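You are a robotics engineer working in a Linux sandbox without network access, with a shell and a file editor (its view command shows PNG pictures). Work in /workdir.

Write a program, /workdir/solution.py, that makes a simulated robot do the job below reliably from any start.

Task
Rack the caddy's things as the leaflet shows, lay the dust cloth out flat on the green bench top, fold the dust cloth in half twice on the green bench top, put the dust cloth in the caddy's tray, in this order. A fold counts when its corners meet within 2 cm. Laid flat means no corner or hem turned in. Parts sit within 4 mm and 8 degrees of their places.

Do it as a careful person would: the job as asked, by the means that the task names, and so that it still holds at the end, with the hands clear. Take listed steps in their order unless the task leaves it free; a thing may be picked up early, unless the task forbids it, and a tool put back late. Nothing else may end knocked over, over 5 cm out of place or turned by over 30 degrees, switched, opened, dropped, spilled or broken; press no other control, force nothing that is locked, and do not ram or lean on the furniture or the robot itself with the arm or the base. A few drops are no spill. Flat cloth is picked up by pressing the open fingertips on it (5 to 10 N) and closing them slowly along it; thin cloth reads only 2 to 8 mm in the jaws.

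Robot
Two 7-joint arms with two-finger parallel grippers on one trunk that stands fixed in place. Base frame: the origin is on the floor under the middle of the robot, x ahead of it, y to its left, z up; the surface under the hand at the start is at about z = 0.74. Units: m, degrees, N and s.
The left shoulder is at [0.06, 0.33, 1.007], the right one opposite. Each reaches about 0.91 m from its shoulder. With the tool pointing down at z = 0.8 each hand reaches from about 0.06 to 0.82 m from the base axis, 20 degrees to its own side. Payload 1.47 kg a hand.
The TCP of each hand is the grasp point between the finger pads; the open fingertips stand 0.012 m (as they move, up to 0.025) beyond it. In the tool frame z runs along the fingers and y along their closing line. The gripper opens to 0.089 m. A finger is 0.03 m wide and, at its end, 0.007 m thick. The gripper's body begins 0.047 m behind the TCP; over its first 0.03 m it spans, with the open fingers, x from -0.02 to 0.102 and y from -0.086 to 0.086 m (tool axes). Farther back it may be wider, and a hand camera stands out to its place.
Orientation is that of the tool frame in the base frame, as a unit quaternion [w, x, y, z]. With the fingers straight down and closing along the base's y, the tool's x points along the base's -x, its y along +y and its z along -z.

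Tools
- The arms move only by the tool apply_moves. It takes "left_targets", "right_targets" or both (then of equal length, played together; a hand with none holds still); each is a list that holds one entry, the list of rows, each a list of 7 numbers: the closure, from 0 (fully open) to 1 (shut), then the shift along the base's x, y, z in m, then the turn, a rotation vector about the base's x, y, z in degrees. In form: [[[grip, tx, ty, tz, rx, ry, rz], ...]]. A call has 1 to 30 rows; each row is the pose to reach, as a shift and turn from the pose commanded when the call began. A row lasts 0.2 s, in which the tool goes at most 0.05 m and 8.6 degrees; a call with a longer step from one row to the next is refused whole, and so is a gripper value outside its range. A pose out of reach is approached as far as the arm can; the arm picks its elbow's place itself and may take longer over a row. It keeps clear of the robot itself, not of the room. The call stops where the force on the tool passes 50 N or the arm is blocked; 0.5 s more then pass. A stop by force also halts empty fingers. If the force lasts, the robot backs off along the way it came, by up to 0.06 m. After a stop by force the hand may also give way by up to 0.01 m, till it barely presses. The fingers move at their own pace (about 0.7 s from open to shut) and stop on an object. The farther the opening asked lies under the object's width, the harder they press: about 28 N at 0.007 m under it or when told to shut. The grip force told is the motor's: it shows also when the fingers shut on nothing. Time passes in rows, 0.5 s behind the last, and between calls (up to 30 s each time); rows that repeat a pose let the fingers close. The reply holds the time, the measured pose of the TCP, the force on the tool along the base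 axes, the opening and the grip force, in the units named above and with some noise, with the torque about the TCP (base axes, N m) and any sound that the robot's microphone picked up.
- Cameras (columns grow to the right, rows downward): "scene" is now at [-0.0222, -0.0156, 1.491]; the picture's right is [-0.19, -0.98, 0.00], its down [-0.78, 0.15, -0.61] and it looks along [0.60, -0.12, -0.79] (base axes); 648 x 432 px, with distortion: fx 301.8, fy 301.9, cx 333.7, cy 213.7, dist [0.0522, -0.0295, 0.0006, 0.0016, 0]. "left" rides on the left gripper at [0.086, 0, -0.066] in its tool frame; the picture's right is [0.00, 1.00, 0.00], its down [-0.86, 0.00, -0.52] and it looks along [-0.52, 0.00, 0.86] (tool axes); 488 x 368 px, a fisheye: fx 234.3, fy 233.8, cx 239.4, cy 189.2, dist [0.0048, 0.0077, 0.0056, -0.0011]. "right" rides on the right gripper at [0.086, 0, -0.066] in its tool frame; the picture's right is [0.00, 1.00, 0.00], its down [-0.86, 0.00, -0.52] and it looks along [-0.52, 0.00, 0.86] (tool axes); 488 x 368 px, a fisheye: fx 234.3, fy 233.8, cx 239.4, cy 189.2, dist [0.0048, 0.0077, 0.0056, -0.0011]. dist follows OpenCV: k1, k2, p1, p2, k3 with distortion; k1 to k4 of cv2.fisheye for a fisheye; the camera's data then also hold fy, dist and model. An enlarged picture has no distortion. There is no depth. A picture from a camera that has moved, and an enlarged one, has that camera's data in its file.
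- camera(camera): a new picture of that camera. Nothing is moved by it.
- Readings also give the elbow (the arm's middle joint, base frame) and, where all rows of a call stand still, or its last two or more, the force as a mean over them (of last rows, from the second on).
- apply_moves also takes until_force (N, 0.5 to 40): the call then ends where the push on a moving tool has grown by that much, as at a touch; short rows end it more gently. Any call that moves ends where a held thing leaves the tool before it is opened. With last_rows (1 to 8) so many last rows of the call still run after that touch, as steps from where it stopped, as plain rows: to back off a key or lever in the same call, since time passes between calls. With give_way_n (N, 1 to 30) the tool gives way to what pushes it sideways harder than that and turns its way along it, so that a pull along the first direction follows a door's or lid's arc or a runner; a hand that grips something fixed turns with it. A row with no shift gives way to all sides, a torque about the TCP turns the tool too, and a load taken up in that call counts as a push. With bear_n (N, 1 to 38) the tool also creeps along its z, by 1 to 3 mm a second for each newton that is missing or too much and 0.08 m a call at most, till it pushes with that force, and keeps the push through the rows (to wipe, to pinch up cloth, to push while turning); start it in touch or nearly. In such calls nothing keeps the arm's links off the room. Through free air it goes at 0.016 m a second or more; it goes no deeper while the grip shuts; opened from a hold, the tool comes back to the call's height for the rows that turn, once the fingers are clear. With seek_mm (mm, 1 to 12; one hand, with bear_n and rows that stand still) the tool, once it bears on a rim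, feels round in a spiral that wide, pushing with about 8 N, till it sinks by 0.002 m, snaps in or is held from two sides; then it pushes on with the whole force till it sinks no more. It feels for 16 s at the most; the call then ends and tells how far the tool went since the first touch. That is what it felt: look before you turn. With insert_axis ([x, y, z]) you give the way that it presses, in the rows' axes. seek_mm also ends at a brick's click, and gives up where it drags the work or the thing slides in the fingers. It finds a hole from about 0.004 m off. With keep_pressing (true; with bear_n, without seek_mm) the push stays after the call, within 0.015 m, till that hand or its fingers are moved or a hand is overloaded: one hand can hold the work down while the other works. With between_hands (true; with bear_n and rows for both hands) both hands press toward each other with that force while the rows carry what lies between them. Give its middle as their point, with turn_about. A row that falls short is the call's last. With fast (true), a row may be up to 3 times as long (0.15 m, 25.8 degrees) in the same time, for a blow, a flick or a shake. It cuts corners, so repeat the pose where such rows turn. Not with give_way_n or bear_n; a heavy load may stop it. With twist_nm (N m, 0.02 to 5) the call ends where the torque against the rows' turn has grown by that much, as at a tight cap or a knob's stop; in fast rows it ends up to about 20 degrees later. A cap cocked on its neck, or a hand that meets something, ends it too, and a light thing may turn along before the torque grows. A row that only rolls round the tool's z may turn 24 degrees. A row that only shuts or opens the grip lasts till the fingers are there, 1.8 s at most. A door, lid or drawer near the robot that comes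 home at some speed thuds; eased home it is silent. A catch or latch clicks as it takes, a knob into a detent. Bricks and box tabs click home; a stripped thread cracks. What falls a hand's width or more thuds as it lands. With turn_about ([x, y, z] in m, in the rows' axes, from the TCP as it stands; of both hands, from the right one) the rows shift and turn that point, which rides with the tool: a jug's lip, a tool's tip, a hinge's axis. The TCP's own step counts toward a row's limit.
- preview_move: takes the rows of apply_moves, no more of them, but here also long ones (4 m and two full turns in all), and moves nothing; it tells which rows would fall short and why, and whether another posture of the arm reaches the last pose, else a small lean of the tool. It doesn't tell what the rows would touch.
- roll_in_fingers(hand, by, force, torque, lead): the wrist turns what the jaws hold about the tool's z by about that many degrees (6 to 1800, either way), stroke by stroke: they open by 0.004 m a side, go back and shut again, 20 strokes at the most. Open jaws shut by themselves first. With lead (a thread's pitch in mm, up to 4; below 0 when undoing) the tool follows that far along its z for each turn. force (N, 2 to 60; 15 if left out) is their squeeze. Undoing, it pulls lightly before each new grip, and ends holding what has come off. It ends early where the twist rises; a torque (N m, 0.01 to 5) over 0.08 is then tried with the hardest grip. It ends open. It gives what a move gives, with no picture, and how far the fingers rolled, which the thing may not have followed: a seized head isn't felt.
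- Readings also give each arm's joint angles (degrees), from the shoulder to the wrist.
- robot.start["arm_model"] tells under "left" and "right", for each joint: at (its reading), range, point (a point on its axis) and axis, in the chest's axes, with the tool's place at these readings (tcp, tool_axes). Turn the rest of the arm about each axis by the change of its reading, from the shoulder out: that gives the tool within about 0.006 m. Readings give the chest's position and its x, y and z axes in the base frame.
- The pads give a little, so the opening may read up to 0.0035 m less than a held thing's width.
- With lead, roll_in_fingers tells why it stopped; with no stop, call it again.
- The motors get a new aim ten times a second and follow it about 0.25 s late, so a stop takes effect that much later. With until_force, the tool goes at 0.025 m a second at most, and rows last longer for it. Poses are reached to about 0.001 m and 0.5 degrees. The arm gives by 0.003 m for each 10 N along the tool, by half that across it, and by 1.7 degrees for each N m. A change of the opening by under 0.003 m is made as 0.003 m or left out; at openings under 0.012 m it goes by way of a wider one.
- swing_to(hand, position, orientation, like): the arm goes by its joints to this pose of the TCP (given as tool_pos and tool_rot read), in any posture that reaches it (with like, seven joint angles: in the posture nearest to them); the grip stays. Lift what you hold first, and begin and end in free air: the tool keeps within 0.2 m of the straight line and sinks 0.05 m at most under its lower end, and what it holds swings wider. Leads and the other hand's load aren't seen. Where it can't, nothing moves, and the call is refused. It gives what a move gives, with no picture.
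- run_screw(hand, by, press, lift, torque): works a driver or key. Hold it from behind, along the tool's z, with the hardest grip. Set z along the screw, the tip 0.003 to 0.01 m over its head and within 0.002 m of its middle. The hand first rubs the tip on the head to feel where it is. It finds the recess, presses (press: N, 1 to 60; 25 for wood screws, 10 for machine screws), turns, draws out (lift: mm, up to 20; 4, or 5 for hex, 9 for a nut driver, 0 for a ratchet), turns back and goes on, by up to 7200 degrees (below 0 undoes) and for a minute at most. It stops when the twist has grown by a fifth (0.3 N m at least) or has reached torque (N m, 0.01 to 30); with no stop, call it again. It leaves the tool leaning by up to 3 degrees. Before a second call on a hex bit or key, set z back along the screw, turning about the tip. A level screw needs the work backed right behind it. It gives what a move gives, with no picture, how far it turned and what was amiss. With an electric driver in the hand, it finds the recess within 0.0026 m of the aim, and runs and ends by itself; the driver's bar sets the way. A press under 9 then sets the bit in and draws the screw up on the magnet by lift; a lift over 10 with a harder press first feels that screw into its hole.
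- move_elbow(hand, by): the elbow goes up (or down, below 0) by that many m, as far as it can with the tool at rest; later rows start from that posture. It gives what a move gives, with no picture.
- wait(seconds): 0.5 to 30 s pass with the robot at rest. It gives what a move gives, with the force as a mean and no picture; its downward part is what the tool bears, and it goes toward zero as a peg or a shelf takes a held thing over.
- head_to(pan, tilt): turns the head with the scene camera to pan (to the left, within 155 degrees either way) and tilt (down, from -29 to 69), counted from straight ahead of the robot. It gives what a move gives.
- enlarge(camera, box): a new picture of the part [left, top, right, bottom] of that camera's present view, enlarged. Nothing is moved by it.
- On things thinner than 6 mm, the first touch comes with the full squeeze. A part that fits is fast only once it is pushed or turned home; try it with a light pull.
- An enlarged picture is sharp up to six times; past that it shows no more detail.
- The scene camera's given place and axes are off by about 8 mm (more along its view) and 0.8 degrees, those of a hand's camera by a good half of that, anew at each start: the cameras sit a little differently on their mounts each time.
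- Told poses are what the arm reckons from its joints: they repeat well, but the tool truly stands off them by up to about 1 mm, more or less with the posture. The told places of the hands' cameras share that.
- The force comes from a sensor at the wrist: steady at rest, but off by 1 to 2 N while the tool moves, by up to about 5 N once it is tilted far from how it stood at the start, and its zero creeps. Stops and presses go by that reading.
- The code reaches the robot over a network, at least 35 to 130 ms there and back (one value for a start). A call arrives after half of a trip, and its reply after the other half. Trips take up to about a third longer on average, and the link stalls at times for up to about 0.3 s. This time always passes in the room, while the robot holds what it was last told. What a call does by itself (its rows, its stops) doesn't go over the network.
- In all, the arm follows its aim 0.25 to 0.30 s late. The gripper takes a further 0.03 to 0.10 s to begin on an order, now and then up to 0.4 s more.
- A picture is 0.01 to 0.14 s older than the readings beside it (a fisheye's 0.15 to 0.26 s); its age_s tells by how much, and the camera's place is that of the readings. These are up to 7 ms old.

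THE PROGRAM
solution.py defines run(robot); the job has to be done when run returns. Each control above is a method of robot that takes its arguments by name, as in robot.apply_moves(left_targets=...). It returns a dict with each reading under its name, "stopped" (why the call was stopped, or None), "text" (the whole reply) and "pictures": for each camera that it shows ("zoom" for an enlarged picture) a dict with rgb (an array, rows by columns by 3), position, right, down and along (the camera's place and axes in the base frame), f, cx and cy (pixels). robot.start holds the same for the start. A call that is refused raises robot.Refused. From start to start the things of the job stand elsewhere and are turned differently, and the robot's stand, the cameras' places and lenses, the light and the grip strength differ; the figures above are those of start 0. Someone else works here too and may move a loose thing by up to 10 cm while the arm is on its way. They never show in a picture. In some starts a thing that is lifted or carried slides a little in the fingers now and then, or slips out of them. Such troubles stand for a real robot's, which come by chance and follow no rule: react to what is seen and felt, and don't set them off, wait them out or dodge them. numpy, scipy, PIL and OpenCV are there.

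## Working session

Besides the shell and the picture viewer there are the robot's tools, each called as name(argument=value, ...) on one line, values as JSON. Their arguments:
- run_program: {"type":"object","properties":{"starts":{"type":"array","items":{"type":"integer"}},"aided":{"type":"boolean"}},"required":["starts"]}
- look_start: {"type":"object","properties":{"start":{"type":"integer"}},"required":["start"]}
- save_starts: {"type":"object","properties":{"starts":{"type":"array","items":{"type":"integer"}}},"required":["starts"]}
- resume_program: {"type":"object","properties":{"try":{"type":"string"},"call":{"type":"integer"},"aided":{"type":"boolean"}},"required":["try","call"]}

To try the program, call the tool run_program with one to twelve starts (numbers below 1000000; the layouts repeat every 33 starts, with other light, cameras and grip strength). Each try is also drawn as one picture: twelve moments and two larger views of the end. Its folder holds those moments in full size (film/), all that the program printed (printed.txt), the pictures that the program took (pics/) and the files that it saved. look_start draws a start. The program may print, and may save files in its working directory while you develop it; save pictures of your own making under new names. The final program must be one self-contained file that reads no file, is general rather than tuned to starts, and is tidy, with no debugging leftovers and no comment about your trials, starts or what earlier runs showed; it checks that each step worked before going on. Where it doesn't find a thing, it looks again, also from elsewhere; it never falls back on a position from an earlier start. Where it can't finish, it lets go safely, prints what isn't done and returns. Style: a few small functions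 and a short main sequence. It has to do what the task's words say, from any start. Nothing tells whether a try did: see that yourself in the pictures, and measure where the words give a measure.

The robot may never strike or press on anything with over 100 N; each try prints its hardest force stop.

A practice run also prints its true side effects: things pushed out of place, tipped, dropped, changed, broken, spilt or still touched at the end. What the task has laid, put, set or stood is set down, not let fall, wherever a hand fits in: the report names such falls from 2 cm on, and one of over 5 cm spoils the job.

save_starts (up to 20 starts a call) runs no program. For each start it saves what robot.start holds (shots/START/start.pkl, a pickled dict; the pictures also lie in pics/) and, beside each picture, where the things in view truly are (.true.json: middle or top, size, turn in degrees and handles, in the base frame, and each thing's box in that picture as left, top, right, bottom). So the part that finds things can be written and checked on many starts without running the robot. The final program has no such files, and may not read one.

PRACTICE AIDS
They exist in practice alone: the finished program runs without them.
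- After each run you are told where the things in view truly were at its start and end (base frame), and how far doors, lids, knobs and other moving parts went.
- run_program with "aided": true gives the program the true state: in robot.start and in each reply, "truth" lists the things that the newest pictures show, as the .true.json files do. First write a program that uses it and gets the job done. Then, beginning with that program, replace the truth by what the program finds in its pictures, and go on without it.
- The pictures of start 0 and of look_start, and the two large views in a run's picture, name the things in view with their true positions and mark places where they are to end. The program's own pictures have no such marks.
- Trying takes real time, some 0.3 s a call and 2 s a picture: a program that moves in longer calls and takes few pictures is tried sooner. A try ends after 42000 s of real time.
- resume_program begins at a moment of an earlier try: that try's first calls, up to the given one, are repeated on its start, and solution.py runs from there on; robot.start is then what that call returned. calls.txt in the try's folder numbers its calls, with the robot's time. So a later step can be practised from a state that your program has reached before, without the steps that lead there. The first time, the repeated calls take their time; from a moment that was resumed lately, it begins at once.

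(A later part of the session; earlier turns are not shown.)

```bash
cd /workdir; cat dev/src/b_vision.py dev/src/c_caddy.py
```

```text
# ------------------------------------------------------------------- vision

BENCH_COLOUR = np.array([105, 120, 85], np.float32)  # all pictures are balanced to this


class View:
    """A picture and its camera. mount is the camera's shift and turn from its told place."""

    def __init__(self, picture, mount):
        self.picture, self.mount = picture, mount
        self.rgb = picture["rgb"].astype(np.float32) + 1
        self.axes = np.array([picture["right"], picture["down"], picture["along"]])
        self.position = np.array(picture["position"])

    def pixels(self, points, mount=None):
        mount = self.mount if mount is None else mount
        local = ((points - self.position) @ self.axes.T - mount[:3]) @ Rotation.from_rotvec(mount[3:]).as_matrix()
        flat = local[..., :2] / np.maximum(local[..., 2:], 1e-3)
        radius = np.linalg.norm(flat, axis=-1, keepdims=True) + 1e-9
        model, k = self.picture.get("model"), self.picture.get("dist")
        if model == "fisheye":
            angle = np.arctan(radius)
            flat = flat * angle / radius * np.polyval([*k[::-1], 1], angle ** 2)
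        elif model == "radial":
            square, skew = np.minimum(radius ** 2, 2.5), np.array([k[3], k[2]])
            flat = flat * (np.polyval([k[4], k[1], k[0], 1], square) + 2 * (flat @ skew)[..., None]) + square * skew
        focus = [self.picture["f"], self.picture.get("fy", self.picture["f"])]
        return flat * focus + [self.picture["cx"], self.picture["cy"]]

    def plan(self, points, z):
        """The colours at these points of a level plane; black outside the picture."""
        pixels = self.pixels(np.dstack([points, np.full(points.shape[:2], z)]))
        return cv2.remap(self.rgb, pixels.astype(np.float32), None, cv2.INTER_LINEAR)


def grid(centre, half, cell):
    """Points of a level rectangle: x along the columns, y along the rows."""
    x, y = (np.arange(-h, h, cell) for h in np.broadcast_to(half, 2))
    return np.dstack(np.meshgrid(x, y)) + centre


def chroma(rgb):
    rgb = np.log(np.maximum(rgb, 1.0))
    return rgb[..., ::2] - rgb[..., 1:2]


def likeness(rgb, colour, spread):
    return np.exp(-0.5 * (distance(chroma(rgb), chroma(np.array(colour, float))) / spread) ** 2)


def bench_colour(view):
    """The commonest of the greener colours on the plane of the bench."""
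    rgb = view.plan(grid((0.7, 0), (0.3, 0.55), 0.008), BENCH_Z).reshape(-1, 3)
    rgb = rgb[rgb.min(axis=1) > 20]
    greenness = -chroma(rgb).max(axis=1)
    return np.median(rgb[greenness > np.percentile(greenness, 98) - 0.09], axis=0)


def side_edges(corners, z, count):
    """Edge samples (x, y, z, inward x, inward y) along a face that lies left of these corners."""
    samples = []
    for a, b in zip(corners, corners[1:]):
        inward = unit(heading(np.subtract(b, a)) + 90)
        samples += [(*point, z, *inward) for point in np.linspace(a, b, count + 2)[1:-1]]
    return np.array(samples)


def box_edges(centre, half, z, count, hole=False):
    corners = centre + np.multiply(half, [(-1, -1), (1, -1), (1, 1), (-1, 1), (-1, -1)])
    return side_edges(corners[::-1] if hole else corners, z, count)


def round_edges(centre, radius, z, count, hole=False):
    outward = unit(np.arange(count) * 360 / count).T
    return np.c_[centre + radius * outward, np.full(count, z), outward if hole else -outward]


def edges_at(edges, frame):
    return np.c_[placed(edges[:, :2], frame), edges[:, 2], turned(edges[:, 3:], frame[2])]


def match_edges(shade, points, edges, yaws):
    """For each point of a plan: how well a bright face with these edges fits there, and at what yaw."""
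    cell = points[0, 1, 0] - points[0, 0, 0]
    slope = np.dstack(np.gradient(cv2.GaussianBlur(shade.astype(np.float32), (0, 0), 1.0))[::-1])
    slope /= np.linalg.norm(slope, axis=2, keepdims=True) + 4
    half = int(distance(edges[:, :2], 0).max() / cell) + 2
    scores = []
    for yaw in yaws:
        samples = edges_at(edges, (0, 0, yaw))
        kernel = np.zeros((2 * half + 1, 2 * half + 1, 2), np.float32)
        np.add.at(kernel, tuple(np.round(samples[:, 1::-1].T / cell).astype(int) + half), samples[:, 3:])
        scores.append(sum(cv2.filter2D(slope[..., i], -1, kernel[..., i], borderType=cv2.BORDER_CONSTANT)
                          for i in range(2)) / len(edges))
    return np.max(scores, axis=0), np.array(yaws)[np.argmax(scores, axis=0)]


def trace_edges(view, shade, edges, mount, span):
    """Seeks the edges within span pixels: which are found, where, their normals, how many are in view."""
    points, inward = edges[:, :3], np.c_[edges[:, 3:], np.zeros(len(edges))]
    pixels = view.pixels(points, mount)
    along = view.pixels(points + 1e-3 * np.cross(inward, [0, 0, 1]), mount) - pixels
    along /= np.linalg.norm(along, axis=1, keepdims=True) + 1e-9
    across = along[:, ::-1] * [1, -1]
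    offsets = np.arange(-span, span + 0.1, 0.5)
    lines = [pixels[:, None] + offsets[:, None] * across[:, None] + s * along[:, None] for s in (-1.5, 0, 1.5)]
    values = map_coordinates(shade, np.array(lines).T[::-1], order=1, cval=-1e4).mean(axis=2).T
    slope = np.gradient(values, 0.5, axis=1)
    peak = slope.argmax(axis=1).clip(1, len(offsets) - 2)
    before, top, after = (slope[np.arange(len(peak)), peak + d] for d in (-1, 0, 1))
    side_hidden = ((view.position - points) * inward).sum(axis=1) > -0.015
    in_view = side_hidden & (values.min(axis=1) > -300)
    found = in_view & (top > 4) & (top >= before) & (top >= after)
    offset = offsets[peak] + 0.25 * (before - after) / np.minimum(before - 2 * top + after, -1e-6)
    return found, (pixels + offset[:, None] * across)[found], across[found], in_view.sum()


def fit_edges(views, shading, edges, frame, spans, mount_play=1e-6):
    """Fits a frame (x, y, yaw) and the camera's mount to the edges; adds the share of them that fit."""
    shades = [cv2.GaussianBlur(shading(view.rgb).astype(np.float32), (0, 0), 0.7) for view in views]
    guess = state = np.r_[frame, views[0].mount]
    play = np.r_[0.02, 0.02, 10, np.repeat([mount_play, 2 * mount_play], 3)]
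    for span in spans:
        traces = [trace_edges(view, shade, edges_at(edges, state), state[3:], span) for view, shade in zip(views, shades)]

        def misses(trial):
            points = edges_at(edges, trial)[:, :3]
            return np.concatenate([((view.pixels(points[found], trial[3:]) - pixels) * normals).sum(axis=1)
                                   for view, (found, pixels, normals, _) in zip(views, traces)])

        slopes = np.array([(misses(state + change) - misses(state)) / 0.01 for change in 0.01 * np.diag(play)]).T
        for tolerance in (span / 2, span / 4, span / 8, span / 8):
            miss = misses(state)
            weighted = slopes.T / (1 + (miss / tolerance) ** 2)
            state = state - play * np.linalg.solve(weighted @ slopes + np.eye(9), weighted @ miss + (state - guess) / play)
    return state[:3], state[3:], np.sum(abs(misses(state)) < 0.8) / max(sum(t[3] for t in traces), len(edges) / 3)


# ------------------------------------------------- the caddy and its things
# The caddy's frame has its origin in the middle of the tray and y toward the rack.

TRAY_Z, RACK_Z, WALL_Z, PIN_Z = 0.746, 0.766, 0.776, 0.811
WELL = 0.022  # its radius
CADDY_MIDDLE = np.array([0, 0.057])
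CADDY_CORNERS = np.array([(-0.118, -0.118), (0.118, -0.118), (0.118, 0.232), (-0.118, 0.232)])
CADDY_EDGES = np.vstack([
    side_edges([(-0.118, 0.115), *CADDY_CORNERS[:2], (0.118, 0.115)], WALL_Z, 20),
    side_edges([(0.118, 0.125), *CADDY_CORNERS[2:], (-0.118, 0.125)], RACK_Z, 16),
    box_edges((0, 0), (0.112, 0.112), WALL_Z, 20, hole=True),
    box_edges((0.03, 0.2033), (0.0285, 0.0135), RACK_Z, 6, hole=True),
    *(round_edges((x, 0.1468), WELL, RACK_Z, 24, hole=True) for x in (-0.072, 0, 0.072))])
CADDY_WALLS = box_edges((0, 0), (0.115, 0.115), WALL_Z, 21)
CADDY_COLUMNS = np.array([(-0.036, 0.2033, 0.012, PIN_Z), (-0.09, 0.2033, 0.004, PIN_Z), (0.09, 0.2033, 0.004, PIN_Z),
                          *((x, y, 0.003, WALL_Z) for x, y in CADDY_WALLS[:, :2]),  # x, y, radius, top
                          *((x, 0.174, 0.062, RACK_Z) for x in (-0.06, 0, 0.06))])


@dataclass(eq=False)
class Thing:
    name: str
    colour: tuple      # of its top
    edges: np.ndarray  # of its top
    width: float
    height: float
    squeeze: float     # how far under its width the jaws are asked to close
    place: tuple       # in the caddy's frame
    seat: float        # the height of its foot when racked
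    entry: float       # the height at which its foot meets the rack
    round: bool = True

    @property
    def radius(self):
        return self.width / 2 if self.round else 0.029

    def shading(self, rgb):
        return likeness(rgb, self.colour, 0.22) * rgb.sum(axis=-1) * (80 / sum(self.colour))


TAPE = np.vstack([round_edges((0, 0), 0.0234, 0, 36), round_edges((0, 0), 0.0146, 0, 18, hole=True)])
SLEEVE = np.vstack([round_edges((0, 0), 0.0177, 0, 36), round_edges((0, 0), 0.008, 0, 18, hole=True)])
POT, SPONGE = round_edges((0, 0), 0.0204, 0, 36), box_edges((0, 0), (0.024, 0.009), 0, 12)
THINGS = [  # in the leaflet's order
    Thing("yellow tape", (175, 149, 49), TAPE, 0.048, 0.024, 0.005, (-0.036, 0.2033), RACK_Z, PIN_Z),
    Thing("purple tape", (105, 77, 103), TAPE, 0.048, 0.024, 0.005, (-0.036, 0.2033), RACK_Z + 0.024, PIN_Z),
    Thing("sponge", (176, 148, 47), SPONGE, 0.024, 0.075, 0.011, (0.03, 0.2033), TRAY_Z, RACK_Z, round=False),
    Thing("sleeve", (158, 151, 116), SLEEVE, 0.035, 0.1, 0.014, (0.09, 0.2033), RACK_Z, PIN_Z),
    Thing("sleeve", (158, 151, 116), SLEEVE, 0.035, 0.1, 0.014, (-0.09, 0.2033), RACK_Z, PIN_Z),
    Thing("blue pot", (91, 101, 129), POT, 0.042, 0.056, 0.005, (-0.072, 0.1468), TRAY_Z, RACK_Z),
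    Thing("green pot", (83, 119, 63), POT, 0.042, 0.056, 0.005, (0, 0.1468), TRAY_Z, RACK_Z),
    Thing("red pot", (155, 70, 56), POT, 0.042, 0.056, 0.005, (0.072, 0.1468), TRAY_Z, RACK_Z)]


def woodiness(rgb):
    return rgb @ np.array([1, -0.5, -0.3], np.float32)


def search_caddy(view, centre, half):
    """The caddy's rough frame within half of centre."""
    points = grid(centre, np.add(half, 0.25), 0.004)
    score, yaw = match_edges(woodiness(view.plan(points, 0.772)), points, CADDY_EDGES, np.arange(-180, 180, 3))
    best = np.unravel_index(score.argmax(), score.shape)
    return np.r_[points[best], yaw[best]]


def fit_caddy(view, guess):
    """The caddy's frame in this view, or None."""
    frame, _, share = fit_edges([view], woodiness, CADDY_EDGES, guess, (6, 3, 2))
    if share < 0.5:
        frame, _, share = fit_edges([view], woodiness, CADDY_EDGES, search_caddy(view, guess[:2], 0.12), (8, 6, 3, 2))
    return frame if share > 0.4 else None


def find_top(view, thing, z, centre, half, avoid=(), least=0.35):
    """The thing's top (x, y, yaw, z) within half of centre, or None unless this share of its edges shows."""
    points = grid(centre, half + 0.035, 0.0015)
    edges = thing.edges + [0, 0, z, 0, 0]
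    score, yaw = match_edges(thing.shading(view.plan(points, z)), points, edges, range(0, 1 if thing.round else 180, 4))
    score[abs(points - centre).max(axis=2) > half] = 0
    for spot in avoid:
        score[distance(points, spot[:2]) < 0.033] = 0
    best = np.unravel_index(score.argmax(), score.shape)
    frame, _, share = fit_edges([view], thing.shading, edges, np.r_[points[best], yaw[best]], (4, 3, 2))
    return np.r_[frame, z] if score[best] > 0.45 and share > least else None


class Survey:
    """The caddy's frame, its racked things and where the loose ones stand, from one view.

    What was racked before counts as racked unless it is seen elsewhere.
    """

    def __init__(self, view, frame, racked_before):
        self.frame, self.loose = frame, {}
        self.racked = [thing for thing in THINGS if self._seated(view, thing)]
        if THINGS[1] in self.racked:  # the purple tape hides the yellow one that bears it
            self.racked = list(dict.fromkeys([THINGS[0], *self.racked]))
        for thing in sorted(THINGS, key=racked_before.__contains__):
            if thing not in self.racked:
                self._seek(view, thing, [placed(t.place, frame) for t in (thing, *self.racked, *racked_before)])
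        self.seen = len(self.racked) + len(self.loose)
        self.racked += [thing for thing in racked_before if thing not in (*self.racked, *self.loose)]

    def _seated(self, view, thing):
        place = placed(thing.place, self.frame)
        top = find_top(view, thing, thing.seat + thing.height, place, 0.006, least=0.55)
        return top is not None and distance(top[:2], place) < 0.005

    def _seek(self, view, thing, taken):
        """Looks for the thing in the tray and, if it is too wide for the wells, on the rack."""
        middle = placed(CADDY_MIDDLE, self.frame)
        for floor in (TRAY_Z, RACK_Z):
            spot = find_top(view, thing, floor + thing.height, middle, 0.2, [*taken, *self.loose.values()])
            if spot is not None:
                on_rack = thing.radius > WELL and turned(spot[:2] - self.frame[:2], -self.frame[2])[1] > 0.112
                if on_rack == (floor == RACK_Z):
                    self.loose[thing] = spot
                    return

    def follow(self, frame):
        """Takes note that the caddy, with all in it, now stands at this frame."""
        turn = frame[2] - self.frame[2]
        self.loose = {thing: np.r_[frame[:2] + turned(spot[:2] - self.frame[:2], turn), spot[2] + turn, spot[3]]
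                      for thing, spot in self.loose.items()}
        self.frame = frame

    def obstacles(self, apart_from=(0, 0), by=0.015):
        """Upright columns (x, y, radius, top) that the hand has to miss."""
        columns = np.array([
            *np.c_[placed(CADDY_COLUMNS[:, :2], self.frame), CADDY_COLUMNS[:, 2:]],
            *((*placed(t.place, self.frame), t.radius, t.seat + t.height) for t in self.racked),
            *((*spot[:2], t.radius, spot[3]) for t, spot in self.loose.items())])
        return columns[distance(columns[:, :2], apart_from) > by]


def overview(frame, yaw):
    return in_reach("right", Pose(*placed((0, 0.04), frame) - 0.016 * unit(yaw), 0.95, yaw))


def find_caddy(rig):
    """The caddy's rough frame, from the head."""
    rig.park("right")
    frame = search_caddy(rig.view("scene"), (0.62, -0.3), (0.25, 0.5))
    rig.swing("right", overview(frame, bearing("right", frame[:2])))
    return frame


def calibrate(rig, guess):
    """Finds how the right camera sits on its mount, from three sides; gives the caddy's frame."""
    views = []
    for turn in (0, -80, 80):
        rig.move({"right": overview(guess, bearing("right", guess[:2]) + turn)}, rest=1)
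        views.append(rig.view("right"))
    guess = search_caddy(views[0], guess[:2], 0.12)
    frame, mount, share = fit_edges(views, woodiness, CADDY_EDGES, guess, (10, 6, 4, 3, 2), 0.004)
    if share < 0.5:
        raise Failed("the caddy was not found")
    rig.mounts["right"] = mount
    return frame


def survey_caddy(rig, guess, racked=()):
    """Looks at the caddy from one side after another, till all its things are accounted for."""
    surveys = []
    for turn in (0, 180, 90, 270):
        yaw = wrap(guess[2], bearing("right", guess[:2]), 180) + turn
        yaw = bearing("right", guess[:2]) + np.clip(wrap(yaw - bearing("right", guess[:2])), -150, 150)
        rig.move({"right": overview(guess, yaw)}, rest=1)
        view = rig.view("right")
        frame = fit_caddy(view, guess)
        guess = find_caddy(rig) if frame is None else frame
        if frame is not None:
            surveys.append(Survey(view, frame, racked))
            racked = surveys[-1].racked
            if surveys[-1].seen == len(THINGS):
                break
    if not surveys:
        raise Failed("the caddy was not found")
    return max(surveys, key=lambda survey: (len(survey.racked) + len(survey.loose), survey.seen))
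```

```bash
cd /workdir; cat dev/src/d_rack.py dev/src/e_sight.py; cat dev/debug.py
```

```text
# ------------------------------------------------- sliding the caddy, racking

GRIP_DEPTH = 0.015  # of the fingertips under a thing's top
HOVER_Z = 0.89
HEADROOM = 0.018  # under a carried thing, which may slide down in the fingers
NUDGES = 0.0015 * np.array([(0, 0), (1, 0), (-1, 0), (0, 1), (0, -1), (1, 1), (-1, 1), (-1, -1), (1, -1), (2, 0), (-2, 0)])


def gaps(pose, obstacles, load=None):
    """How far each part of the upright hand, and its load, is beside and over each column."""
    jaw = pose.width / 2
    parts = [(0, 0.015, 0.015, jaw + 0.012), (0.02, 0.015, 0.015, jaw + 0.02),  # height over the tips, back, front, side
             (0.04, 0.02, 0.02, jaw + 0.035), (0.071, 0.02, 0.102, 0.086), (0.1, 0.04, 0.11, 0.086)]
    if load:
        parts.append((GRIP_DEPTH - load.height, load.radius, load.radius, load.width / 2))
    rise, back, front, side = np.array(parts).T[..., None]
    x, y = turned(obstacles[:, :2] - pose.xy, -pose.yaw).T
    return np.hypot(x - x.clip(-back, front), y - y.clip(-side, side)) - obstacles[:, 2], pose.z + rise - obstacles[:, 3]


def clearance(pose, obstacles):
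    return np.maximum(*gaps(pose, obstacles)).min()


def clearest(pose, turns, obstacles, like):
    """The pose, turned so that the hand has room and then so that its yaw is near like."""
    poses = [pose.but(yaw=wrap(pose.yaw + turn, bearing("right", pose.xy))) for turn in turns]
    return max((p for p in poses if abs(p.yaw - bearing("right", p.xy)) < 168),
               key=lambda p: min(clearance(p, obstacles), 0.012) - 1e-5 * abs(p.yaw - like))


def wall_hold(survey, shift):
    """A free hold on the tray's wall from which a pull by shift turns the caddy least."""
    def cost(pose):
        arm = pose.xy - placed(CADDY_MIDDLE, survey.frame)
        room = min(clearance(pose, survey.obstacles()[len(CADDY_COLUMNS):]), 0.008)
        out_of_reach = sum(not reaches("right", pose.moved(part * shift, 0.06)) for part in (0, 0.3, 1))
        return abs(arm @ unit(heading(shift) + 90)) - 20 * room + out_of_reach

    walls = [w for w in edges_at(CADDY_WALLS, survey.frame)[(CADDY_WALLS[:, 1] < 0.09) & (abs(CADDY_WALLS[:, :2]).min(axis=1) < 0.09)]]
    return min((Pose(*w[:2], 0.762, heading(w[3:]) + turn, width=0.022) for w in walls for turn in (-90, 90)), key=cost)


def slide_caddy(rig, survey, goal):
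    """Slides the caddy, unturned, till its origin is at the goal; gives the survey made there."""
    for _ in range(4):
        shift = goal - survey.frame[:2]
        if distance(shift, 0) < 0.012:
            return survey
        hold = wall_hold(survey, shift)
        rig.move({"right": [in_reach("right", hold.but(z=HOVER_Z + 0.02))]}, rest=1)
        frame = fit_caddy(rig.view("right"), survey.frame)
        if frame is not None and distance(frame[:2], survey.frame[:2]) < 0.004:
            rig.move({"right": [hold.moved(up=0.06), hold.moved(up=0.022)]})
            if not rig.move({"right": hold}, until_force=5):
                rig.grip("right", 0)
                if rig.holds("right", 0.008):
                    rig.move({"right": hold.but(width=0).moved(shift)}, step=0.012)
            rig.let_go("right", hold.width, HOVER_Z + 0.02)
        survey = survey_caddy(rig, survey.frame + np.r_[rig.pose("right").xy - hold.xy, 0], survey.racked)
    raise Failed("the caddy could not be slid to its place")


def racking_spot(survey, edge):
    """The nearest spot, nearer or to the right, where the upright hand reaches all over the caddy."""
    places = placed([thing.place for thing in THINGS], survey.frame)
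    spots = np.vstack([places, *(spot[:2] for spot in survey.loose.values())])

    def cost(shift):
        too_far = distance(spots + shift, SHOULDER["right"][:2]).max() - 0.685
        overhang = edge - shift[0] - min(placed(CADDY_MIDDLE, survey.frame)[0] - 0.08, places[:, 0].min() + 0.02)
        return distance(shift, 0) + 10 * max(too_far, 0) + 20 * max(overhang, 0)

    return survey.frame[:2] + min(-grid((0.15, 0.15), 0.15, 0.005).reshape(-1, 2), key=cost)


def free_hold(thing, spot, obstacles, like):
    hold = Pose(*spot[:2], spot[3] - GRIP_DEPTH, spot[2], width=thing.width + 0.014)
    return clearest(hold, range(0, 360, 5 if thing.round else 180), obstacles, like)


def make_room(rig, thing, hold, obstacles):
    """Draws a hemmed-in tape by its top to a spot nearby where the fingers fit round it."""
    def merit(shift):
        way = np.linspace(hold.xy, hold.xy + shift, 4)[1:, None]
        overlap = thing.radius - np.min(distance(way, obstacles[:, :2]) - obstacles[:, 2])
        room = clearance(free_hold(thing, (*way[-1, 0], 0, hold.z + GRIP_DEPTH), obstacles, hold.yaw), obstacles)
        return min(room, 0.006) - max(overlap, 0) - 0.03 * distance(shift, 0)

    shift = max((length * unit(angle) for length in (0.015, 0.03, 0.045) for angle in range(0, 360, 20)), key=merit)
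    start = clearest(hold.but(width=0.024).moved(up=GRIP_DEPTH), range(0, 360, 10), obstacles, hold.yaw)
    draw(rig, {"right": start.moved(shift)}, {"right": shift})
    rig.move({"right": rig.pose("right").but(z=HOVER_Z)})


def take(rig, thing, survey):
    """Picks the thing up; tells whether that worked."""
    spot = survey.loose[thing]
    top, obstacles = spot[3], survey.obstacles(spot[:2])
    hold = free_hold(thing, spot, obstacles, rig.pose("right").yaw)
    if top < WALL_Z and clearance(hold, obstacles) < 0:
        make_room(rig, thing, hold, obstacles)
        return False
    rig.move({"right": in_reach("right", hold.moved(-CAMERA_OFFSET * unit(hold.yaw)).but(z=HOVER_Z))}, rest=1)
    seen = find_top(rig.view("right"), thing, top, spot[:2], 0.01)
    if seen is None or distance(seen[:2], spot[:2]) > 0.008:
        return False
    hold = hold.but(x=seen[0], y=seen[1], yaw=hold.yaw if thing.round else wrap(seen[2], hold.yaw, 180))
    rig.move({"right": [hold.but(z=HOVER_Z), hold.but(z=top + 0.012)]})
    if not rig.move({"right": hold}, until_force=5):
        rig.grip("right", thing.width - thing.squeeze)
        if rig.holds("right", thing.width):
            return True
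    rig.let_go("right", hold.width, HOVER_Z)
    return False


def carry(rig, thing, end, survey):
    """Carries the held thing to over this pose, on the way that lets it stay lowest."""
    start, obstacles = rig.pose("right").moved(up=0.015), survey.obstacles(survey.loose[thing][:2])

    def way(via):
        poses = [Pose(*p).but(z=start.z) for p in (*np.linspace(start, via, 9), *np.linspace(via, end, 9)[1:])]
        lifts = [np.max(HEADROOM - over, where=beside < 0.006, initial=0) for beside, over in (gaps(p, obstacles, thing) for p in poses)]
        lifts = np.maximum.accumulate([0, *lifts[1:], end.z - start.z])
        return [p.moved(up=lift) for k, p in enumerate(poses) for lift in lifts[k:k + 2]]

    def cost(poses):
        return distance(np.diff(poses, axis=0)[:, :2], 0) @ (np.array(poses)[1:, 2] - start.z + 0.03) ** 3

    vias = [start.but(x=x, y=y, yaw=yaw) for x, y in grid((start.xy + end.xy) / 2, 0.09, 0.0125).reshape(-1, 2)
            for yaw in np.linspace(start.yaw, end.yaw, 3) if reaches("right", Pose(x, y, end.z, yaw))]
    poses = min(map(way, vias), key=cost)
    rig.move({"right": [p for p, q in zip(poses, [None, *poses]) if p != q]}, step=0.025, rest=1)


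def insert(rig, thing, seat):
    """Lowers the held thing into its place, feeling round for the hole or pin; tells whether it went in."""
    entry = seat.moved(up=thing.entry - thing.seat)
    rim = entry.z + 0.003
    for nudge in turned(NUDGES, seat.yaw):
        if not rig.holds("right", thing.width):
            return False
        now = rig.pose("right")
        rig.move({"right": [now.moved(up=0.004), entry.moved(nudge).but(z=min(now.z + 0.004, entry.z + HEADROOM))]})
        if not rig.move({"right": entry.moved(nudge, -0.006)}, step=0.002, until_force=3):
            rig.move({"right": seat.moved(nudge, -0.002)}, until_force=6)
        if rig.pose("right").z < min(rim - 0.0085, seat.z + 0.02):
            return True
        rim = rig.pose("right").z
        if rim > entry.z + 0.005:  # it has slid in the fingers
            break
    return False


def over_place(rig, thing, survey):
    """Carries the held thing to over its place; gives the pose in which it will sit there."""
    for _ in range(3):
        now, place = rig.pose("right"), placed(thing.place, survey.frame)
        seat = Pose(*place, thing.seat + thing.height - GRIP_DEPTH, survey.frame[2], width=thing.width + 0.01)
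        seat = clearest(seat, range(0, 360, 5 if thing.round else 180), survey.obstacles(place), now.yaw).but(width=now.width)
        carry(rig, thing, seat.moved(up=thing.entry - thing.seat + HEADROOM), survey)
        frame = fit_caddy(rig.view("right"), survey.frame)
        shift = np.zeros(2) if frame is None else placed(thing.place, frame) - place
        if distance(shift, 0) < 0.006:
            break
        survey.follow(frame)
    return seat.moved(0.7 * shift)


def put(rig, thing, survey):
    """Sets the held thing down in its place or, failing that, back where it stood; tells whether it went in."""
    grasp = rig.pose("right")
    seated = insert(rig, thing, over_place(rig, thing, survey))
    if not seated and rig.holds("right", thing.width):
        back = grasp.moved(survey.loose[thing][:2] - grasp.xy)
        carry(rig, thing, back.moved(up=HEADROOM), survey)
        rig.move({"right": back.moved(up=-0.012)}, step=0.002, until_force=3)
    rig.let_go("right", thing.width + 0.01, HOVER_Z)
    return seated


def rack_things(rig, survey, edge):
    """Racks the things in the leaflet's order; gives the last survey."""
    for _ in range(3 * len(THINGS)):
        survey = slide_caddy(rig, survey, racking_spot(survey, edge))
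        thing = next((thing for thing in THINGS if thing not in survey.racked), None)
        if thing is None:
            return survey
        if thing not in survey.loose:
            raise Failed(f"the {thing.name} was not found")
        seated = take(rig, thing, survey) and put(rig, thing, survey)
        survey = survey_caddy(rig, survey.frame, survey.racked + [thing] * seated)
    raise Failed("not all things could be racked")


# --------------------------------------------------------- seeing the cloth

CLOTH = 0.34  # its side
CLOTH_COLOUR = (170, 102, 32)
AWAY, LEFT = np.eye(2)
NEAR, FAR = -1, 1


class Outline:
    """The cloth's outline on the plane z: its area, its corners and the rectangle of its sides.

    Wood in the shade is nearly as orange, so the window (centre, half, yaw) should leave the caddy out.
    """

    def __init__(self, view, centre, half, z, yaw=0.0):
        points = placed(grid(0, half, 0.001), np.r_[centre, yaw])
        mask = likeness(cv2.GaussianBlur(view.plan(points, z), (0, 0), 1.0), CLOTH_COLOUR, 0.42) > 0.5
        mask = cv2.morphologyEx(mask.astype(np.uint8), cv2.MORPH_OPEN, np.ones((5, 5)))
        mask = cv2.morphologyEx(mask, cv2.MORPH_CLOSE, np.ones((15, 15)))
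        contour = max(cv2.findContours(mask, cv2.RETR_EXTERNAL, cv2.CHAIN_APPROX_NONE)[0], key=cv2.contourArea, default=None)
        self.area = 0 if contour is None else cv2.contourArea(contour) * 1e-6
        if self.area < 0.1 * CLOTH ** 2:
            raise Failed("the cloth was not found")
        self.rim = points[contour[:, 0, 1], contour[:, 0, 0]]
        middle, _, angle = cv2.minAreaRect(np.float32(1000 * self.rim))
        box = np.r_[np.array(middle) / 1000, wrap(angle, 0, 90)]
        local = turned(self.rim - box[:2], -box[2])
        central = abs(local) < 0.7 * local.max(axis=0)
        sides = np.array([[np.median(local[central[:, 1 - k] & (sign * local[:, k] > 0), k]) for k in (0, 1)] for sign in (-1, 1)])
        self.centre, self.yaw, self.size = placed(sides.mean(axis=0), box), box[2], sides[1] - sides[0]

    def point(self, away, left):
        return placed((away, left), np.r_[self.centre, self.yaw])

    def corner(self, end, side):
        return self.rim[np.argmax(self.rim @ turned((end, 1.3 * side), self.yaw))]

    def near_side(self, y):
        return np.median([self.rim[abs(self.rim[:, 1] - y - step) < 0.002, 0].min() for step in (-0.01, 0, 0.01)])

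    def dent(self):
        """How far the worst corner or hem falls short of the spread cloth's."""
        local = abs(turned(self.rim - self.centre, -self.yaw))
        corners = [distance(self.rim, self.point(end * CLOTH / 2, side * CLOTH / 2)).min() for end in (-1, 1) for side in (-1, 1)]
        return max(CLOTH / 2 - local.max(axis=1).min(), *corners, *(CLOTH - self.size))


def bench_edge(view, y):
    """Where the bench's green top begins."""
    points = grid((0.45, y), (0.27, 0.2), 0.001)
    rgb = view.plan(points, BENCH_Z)
    green = np.percentile(rgb @ [-1, 2, -1] / (rgb.sum(axis=2) + 1), 60, axis=0) > 0.09
    first = np.flatnonzero(np.convolve(green, np.ones(20), "valid") == 20)
    if not first.size:
        raise Failed("the bench was not found")
    return points[0, first[0], 0] + 0.006


def nearest_obstacle(view, zone):
    """The nearest point where the bare bench ends behind the zone."""
    points = grid((zone.edge + 0.35, zone.y), (0.1, CLOTH / 2 + 0.015), 0.002)
    covered = likeness(cv2.GaussianBlur(view.plan(points, BENCH_Z), (0, 0), 1.0), BENCH_COLOUR, 0.19) < 0.5
    covered = cv2.erode(covered.astype(np.uint8), np.ones((13, 3), np.uint8), anchor=(0, 6))
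    covered[:, -1] = 1
    row = covered.argmax(axis=1).argmin()
    return points[row, covered[row].argmax()]


import os,sys
np.set_printoptions(suppress=True,precision=4,linewidth=200)
START=int('0'+''.join(c for c in os.getcwd().split('start')[-1].split('_')[0] if c.isdigit()))
X0=[0]; SCORES=[]
def note(*a): print(*[round(float(x),4) if isinstance(x,(float,np.floating)) else x for x in a])
def _log(s,tag='',hands=('right',)):
    r=s.readings; print(f"{tag} t={r['t']}",*[f"{h[0]}:{np.round(s.pose(h)[:3],4).tolist()} {np.round(s.pose(h)[3:6]).tolist()} F{r[h+'_contact_force']} T{r[h+'_torque']} w{r[h+'_gripper_width']} g{r[h+'_grip_force']}" for h in hands],r.get('sound',''))
def _true(s,n): return [t for t in s.readings.get('truth',[]) if t['name']==n]
def _items(s): return [t for t in s.readings.get('truth',[]) if any(w in t['name'] for w in('pot','tape','sleeve','sponge')) and 'goal' not in t['name']]
def _audit(s,sv):
    print('survey t',s.readings['t'],'racked',len(sv.racked),'loose',len(sv.loose),sv.frame)
    T=_true(s,"caddy's tray")
    if T:
        f=np.r_[T[0]['top'][:2],T[0]['yaw']]; print('  cerr',((sv.frame-f)[:2]*1000).round(1),round(wrap(sv.frame[2]-f[2]),1),'items',' '.join(f"{t['name'][:2]}{tuple(int(round(x)) for x in turned(t['centre'][:2]-f[:2],-f[2])*1000)}".replace(' ','')+(f"T{t['tilt']}z{round((t['centre'][2]-.746)*1000)}" if t['tilt']>3 else "") for t in sorted(_items(s),key=lambda t:t['name'])))
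        for th,sp in sv.loose.items():
            c=[t for t in _items(s) if all(w in t['name'] for w in th.name.split())]
            e=min([distance(t['centre'][:2],sp[:2]) for t in c],default=9)
            if e>0.006: print('NOTE WRONG',th.name,round(e,4))
def _corners(s,tag):
    T=_true(s,'dust cloth')
    if T:
        C=np.array(T[0]['own_corners']); x0=X0[0]
        print(' ',tag,'true',((C-[x0,0,.74])*1000).round().astype(int).tolist(),'top',T[0]['top_z'],'open',T[0]['lies_open'],'spread',round(1000*max(distance(a[:2],b[:2]) for a in C for b in C)))
def _seen(s,o):
    print('seen t',s.readings['t'],'c',((o.centre-[X0[0],0])*1000).round(),'size',(o.size*1000).round(),'yaw',round(o.yaw,1),'area',round(o.area/CLOTH**2,3),'dent',round(o.dent()*1000)); _corners(s,'')
def _tray(s,tag):
    T=_true(s,'dust cloth'); K=_true(s,"caddy's tray")
    if T and K:
        C=np.array(T[0]['own_corners']); L=np.c_[turned(C[:,:2]-K[0]['top'][:2],-K[0]['yaw']),C[:,2]-.746]
        print(tag,'t',s.readings['t'],'true',(L*1000).round().astype(int).tolist(),'top',T[0]['top_z'],'open',T[0]['lies_open'],'spread',round(1000*max(distance(a,b) for a in C for b in C)))
def after(name,owner=None):
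    def deco(hook):
        old=getattr(owner,name) if owner else globals()[name]
        def wrapped(*a,**k):
            try: r=old(*a,**k)
            except Failed as e:
                if not hasattr(e,'told'): e.told=1; print('FAILED in',name,e)
                raise
            hook(r,*a,**k); return r
        setattr(owner,name,wrapped) if owner else globals().__setitem__(name,wrapped)
    return deco
RIG=[0]
@after('__init__',Rig)
def _(r,s,robot):
    RIG[0]=s
    if '/runs/' in os.getcwd(): sys.stdout=open('log.txt','w',buffering=1)
    note('VARIANT',globals().get('VARIANT',0)); T=_true(s,'green bench top'); X0[0]=T[0]['top'][0]-.32 if T else 0
@after('call',Rig)
def _(r,s,tool,**k):
    if r.get('stopped') and 'as much as' not in r['stopped']: print('STOPPED',r['stopped'][:120])
@after('move',Rig)
def _(r,s,paths,*a,**k):
    if not k.get('until_force') and not k.get('bear_n'):
        for h,p in paths.items():
            p=Pose(*np.atleast_2d(p)[-1]); q=s.pose(h); e=distance(p[:3],q[:3]); t=np.degrees((p.rotation*q.rotation.inv()).magnitude())
            if e>0.008 or t>2: print('SHORT',h,sys._getframe(2).f_code.co_name,np.round(p,3),round(e,3),round(t),s.readings[h+'_joint angles'])
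@after('__init__',Survey)
def _(r,sv,*a): _audit(RIG[0],sv)
@after('calibrate')
def _(r,s,g): note('mount',s.mounts['right']*1000)
@after('take')
def _(r,s,thing,sv): _log(s,f'take {thing.name} {r}')
@after('insert')
def _(r,s,thing,seat): _log(s,'insert ok' if r else 'PUT BACK' if s.holds('right',thing.width) else 'LOST')
@after('rack_things')
def _(r,s,sv,e): note('RACKED',s.readings['t'])
@after('clear_zone')
def _(r,s,sv,e): note('zone',*r[0],'true',X0[0])
@after('nearest_obstacle')
def _(r,v,z): note('nudged' if r[0]<=z.edge+CLOTH+.017 else 'foot',r-[X0[0],0])
@after('pinch')
def _(r,s,holds,gap): _log(s,'pinched',holds)
@after('hang_and_lay')
def _(r,s,z): note('taut')
@after('see_cloth')
def _(r,s,z): _seen(s,r)
@after('spread_cloth')
def _(r,s,z): note('FLAT')
@after('see_strip')
def _(r,s,z): note('strip',np.r_[r.centre-[X0[0],0],r.yaw],'size',(r.size*1000).round(),'corners',*(((r.corner(NEAR,k)-[X0[0],0])*1000).round() for k in (1,-1))); _corners(s,'peek')
@after('grip_hem')
def _(r,s,hand,hold): _log(s,'hem',[hand])
@after('see_packet')
def _(r,s,z): _seen(s,r)
@after('fold_twice')
def _(r,s,z,o): note('FOLD2')
@after('draw_to_edge')
def _(r,s,z): note('PUSHED')
@after('stow_packet')
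def _(r,s,z,sv): _tray(s,'INTRAY')
@after('set_down')
def _(r,s): note('NOTE set down')
_run=run
def run(robot):
    _run(robot); s=RIG[0]; s.view('scene'); _tray(s,'HOME')
def peek(s,xy,r,z=0.76):
    if not hasattr(s,'head'): s.head=s.view('scene')
    X=np.r_[xy,z]; u,v=s.head.pixels(X); k=302*r/distance(X,s.head.position)
    s.call('enlarge',camera='scene',box=[int(max(0,u-1.5*k)),int(max(0,v-k)),int(min(648,u+1.5*k)),int(min(432,v+k))]); _corners(s,'peek')

def closeup(s,xy,r):
    u,v=s.view('right').pixels(np.r_[xy,.745]); u=np.clip(u,r,488-r); v=np.clip(v,r,368-r)
    with suppress(Failed): s.call('enlarge',camera='right',box=[int(u-r),int(v-r),int(u+r),int(v+r)])
@after('fold_twice')
def _(r,s,z,o): closeup(s,r.centre,70)
@after('stow_packet')
def _(r,s,z,sv): closeup(s,r.frame[:2],80)
```

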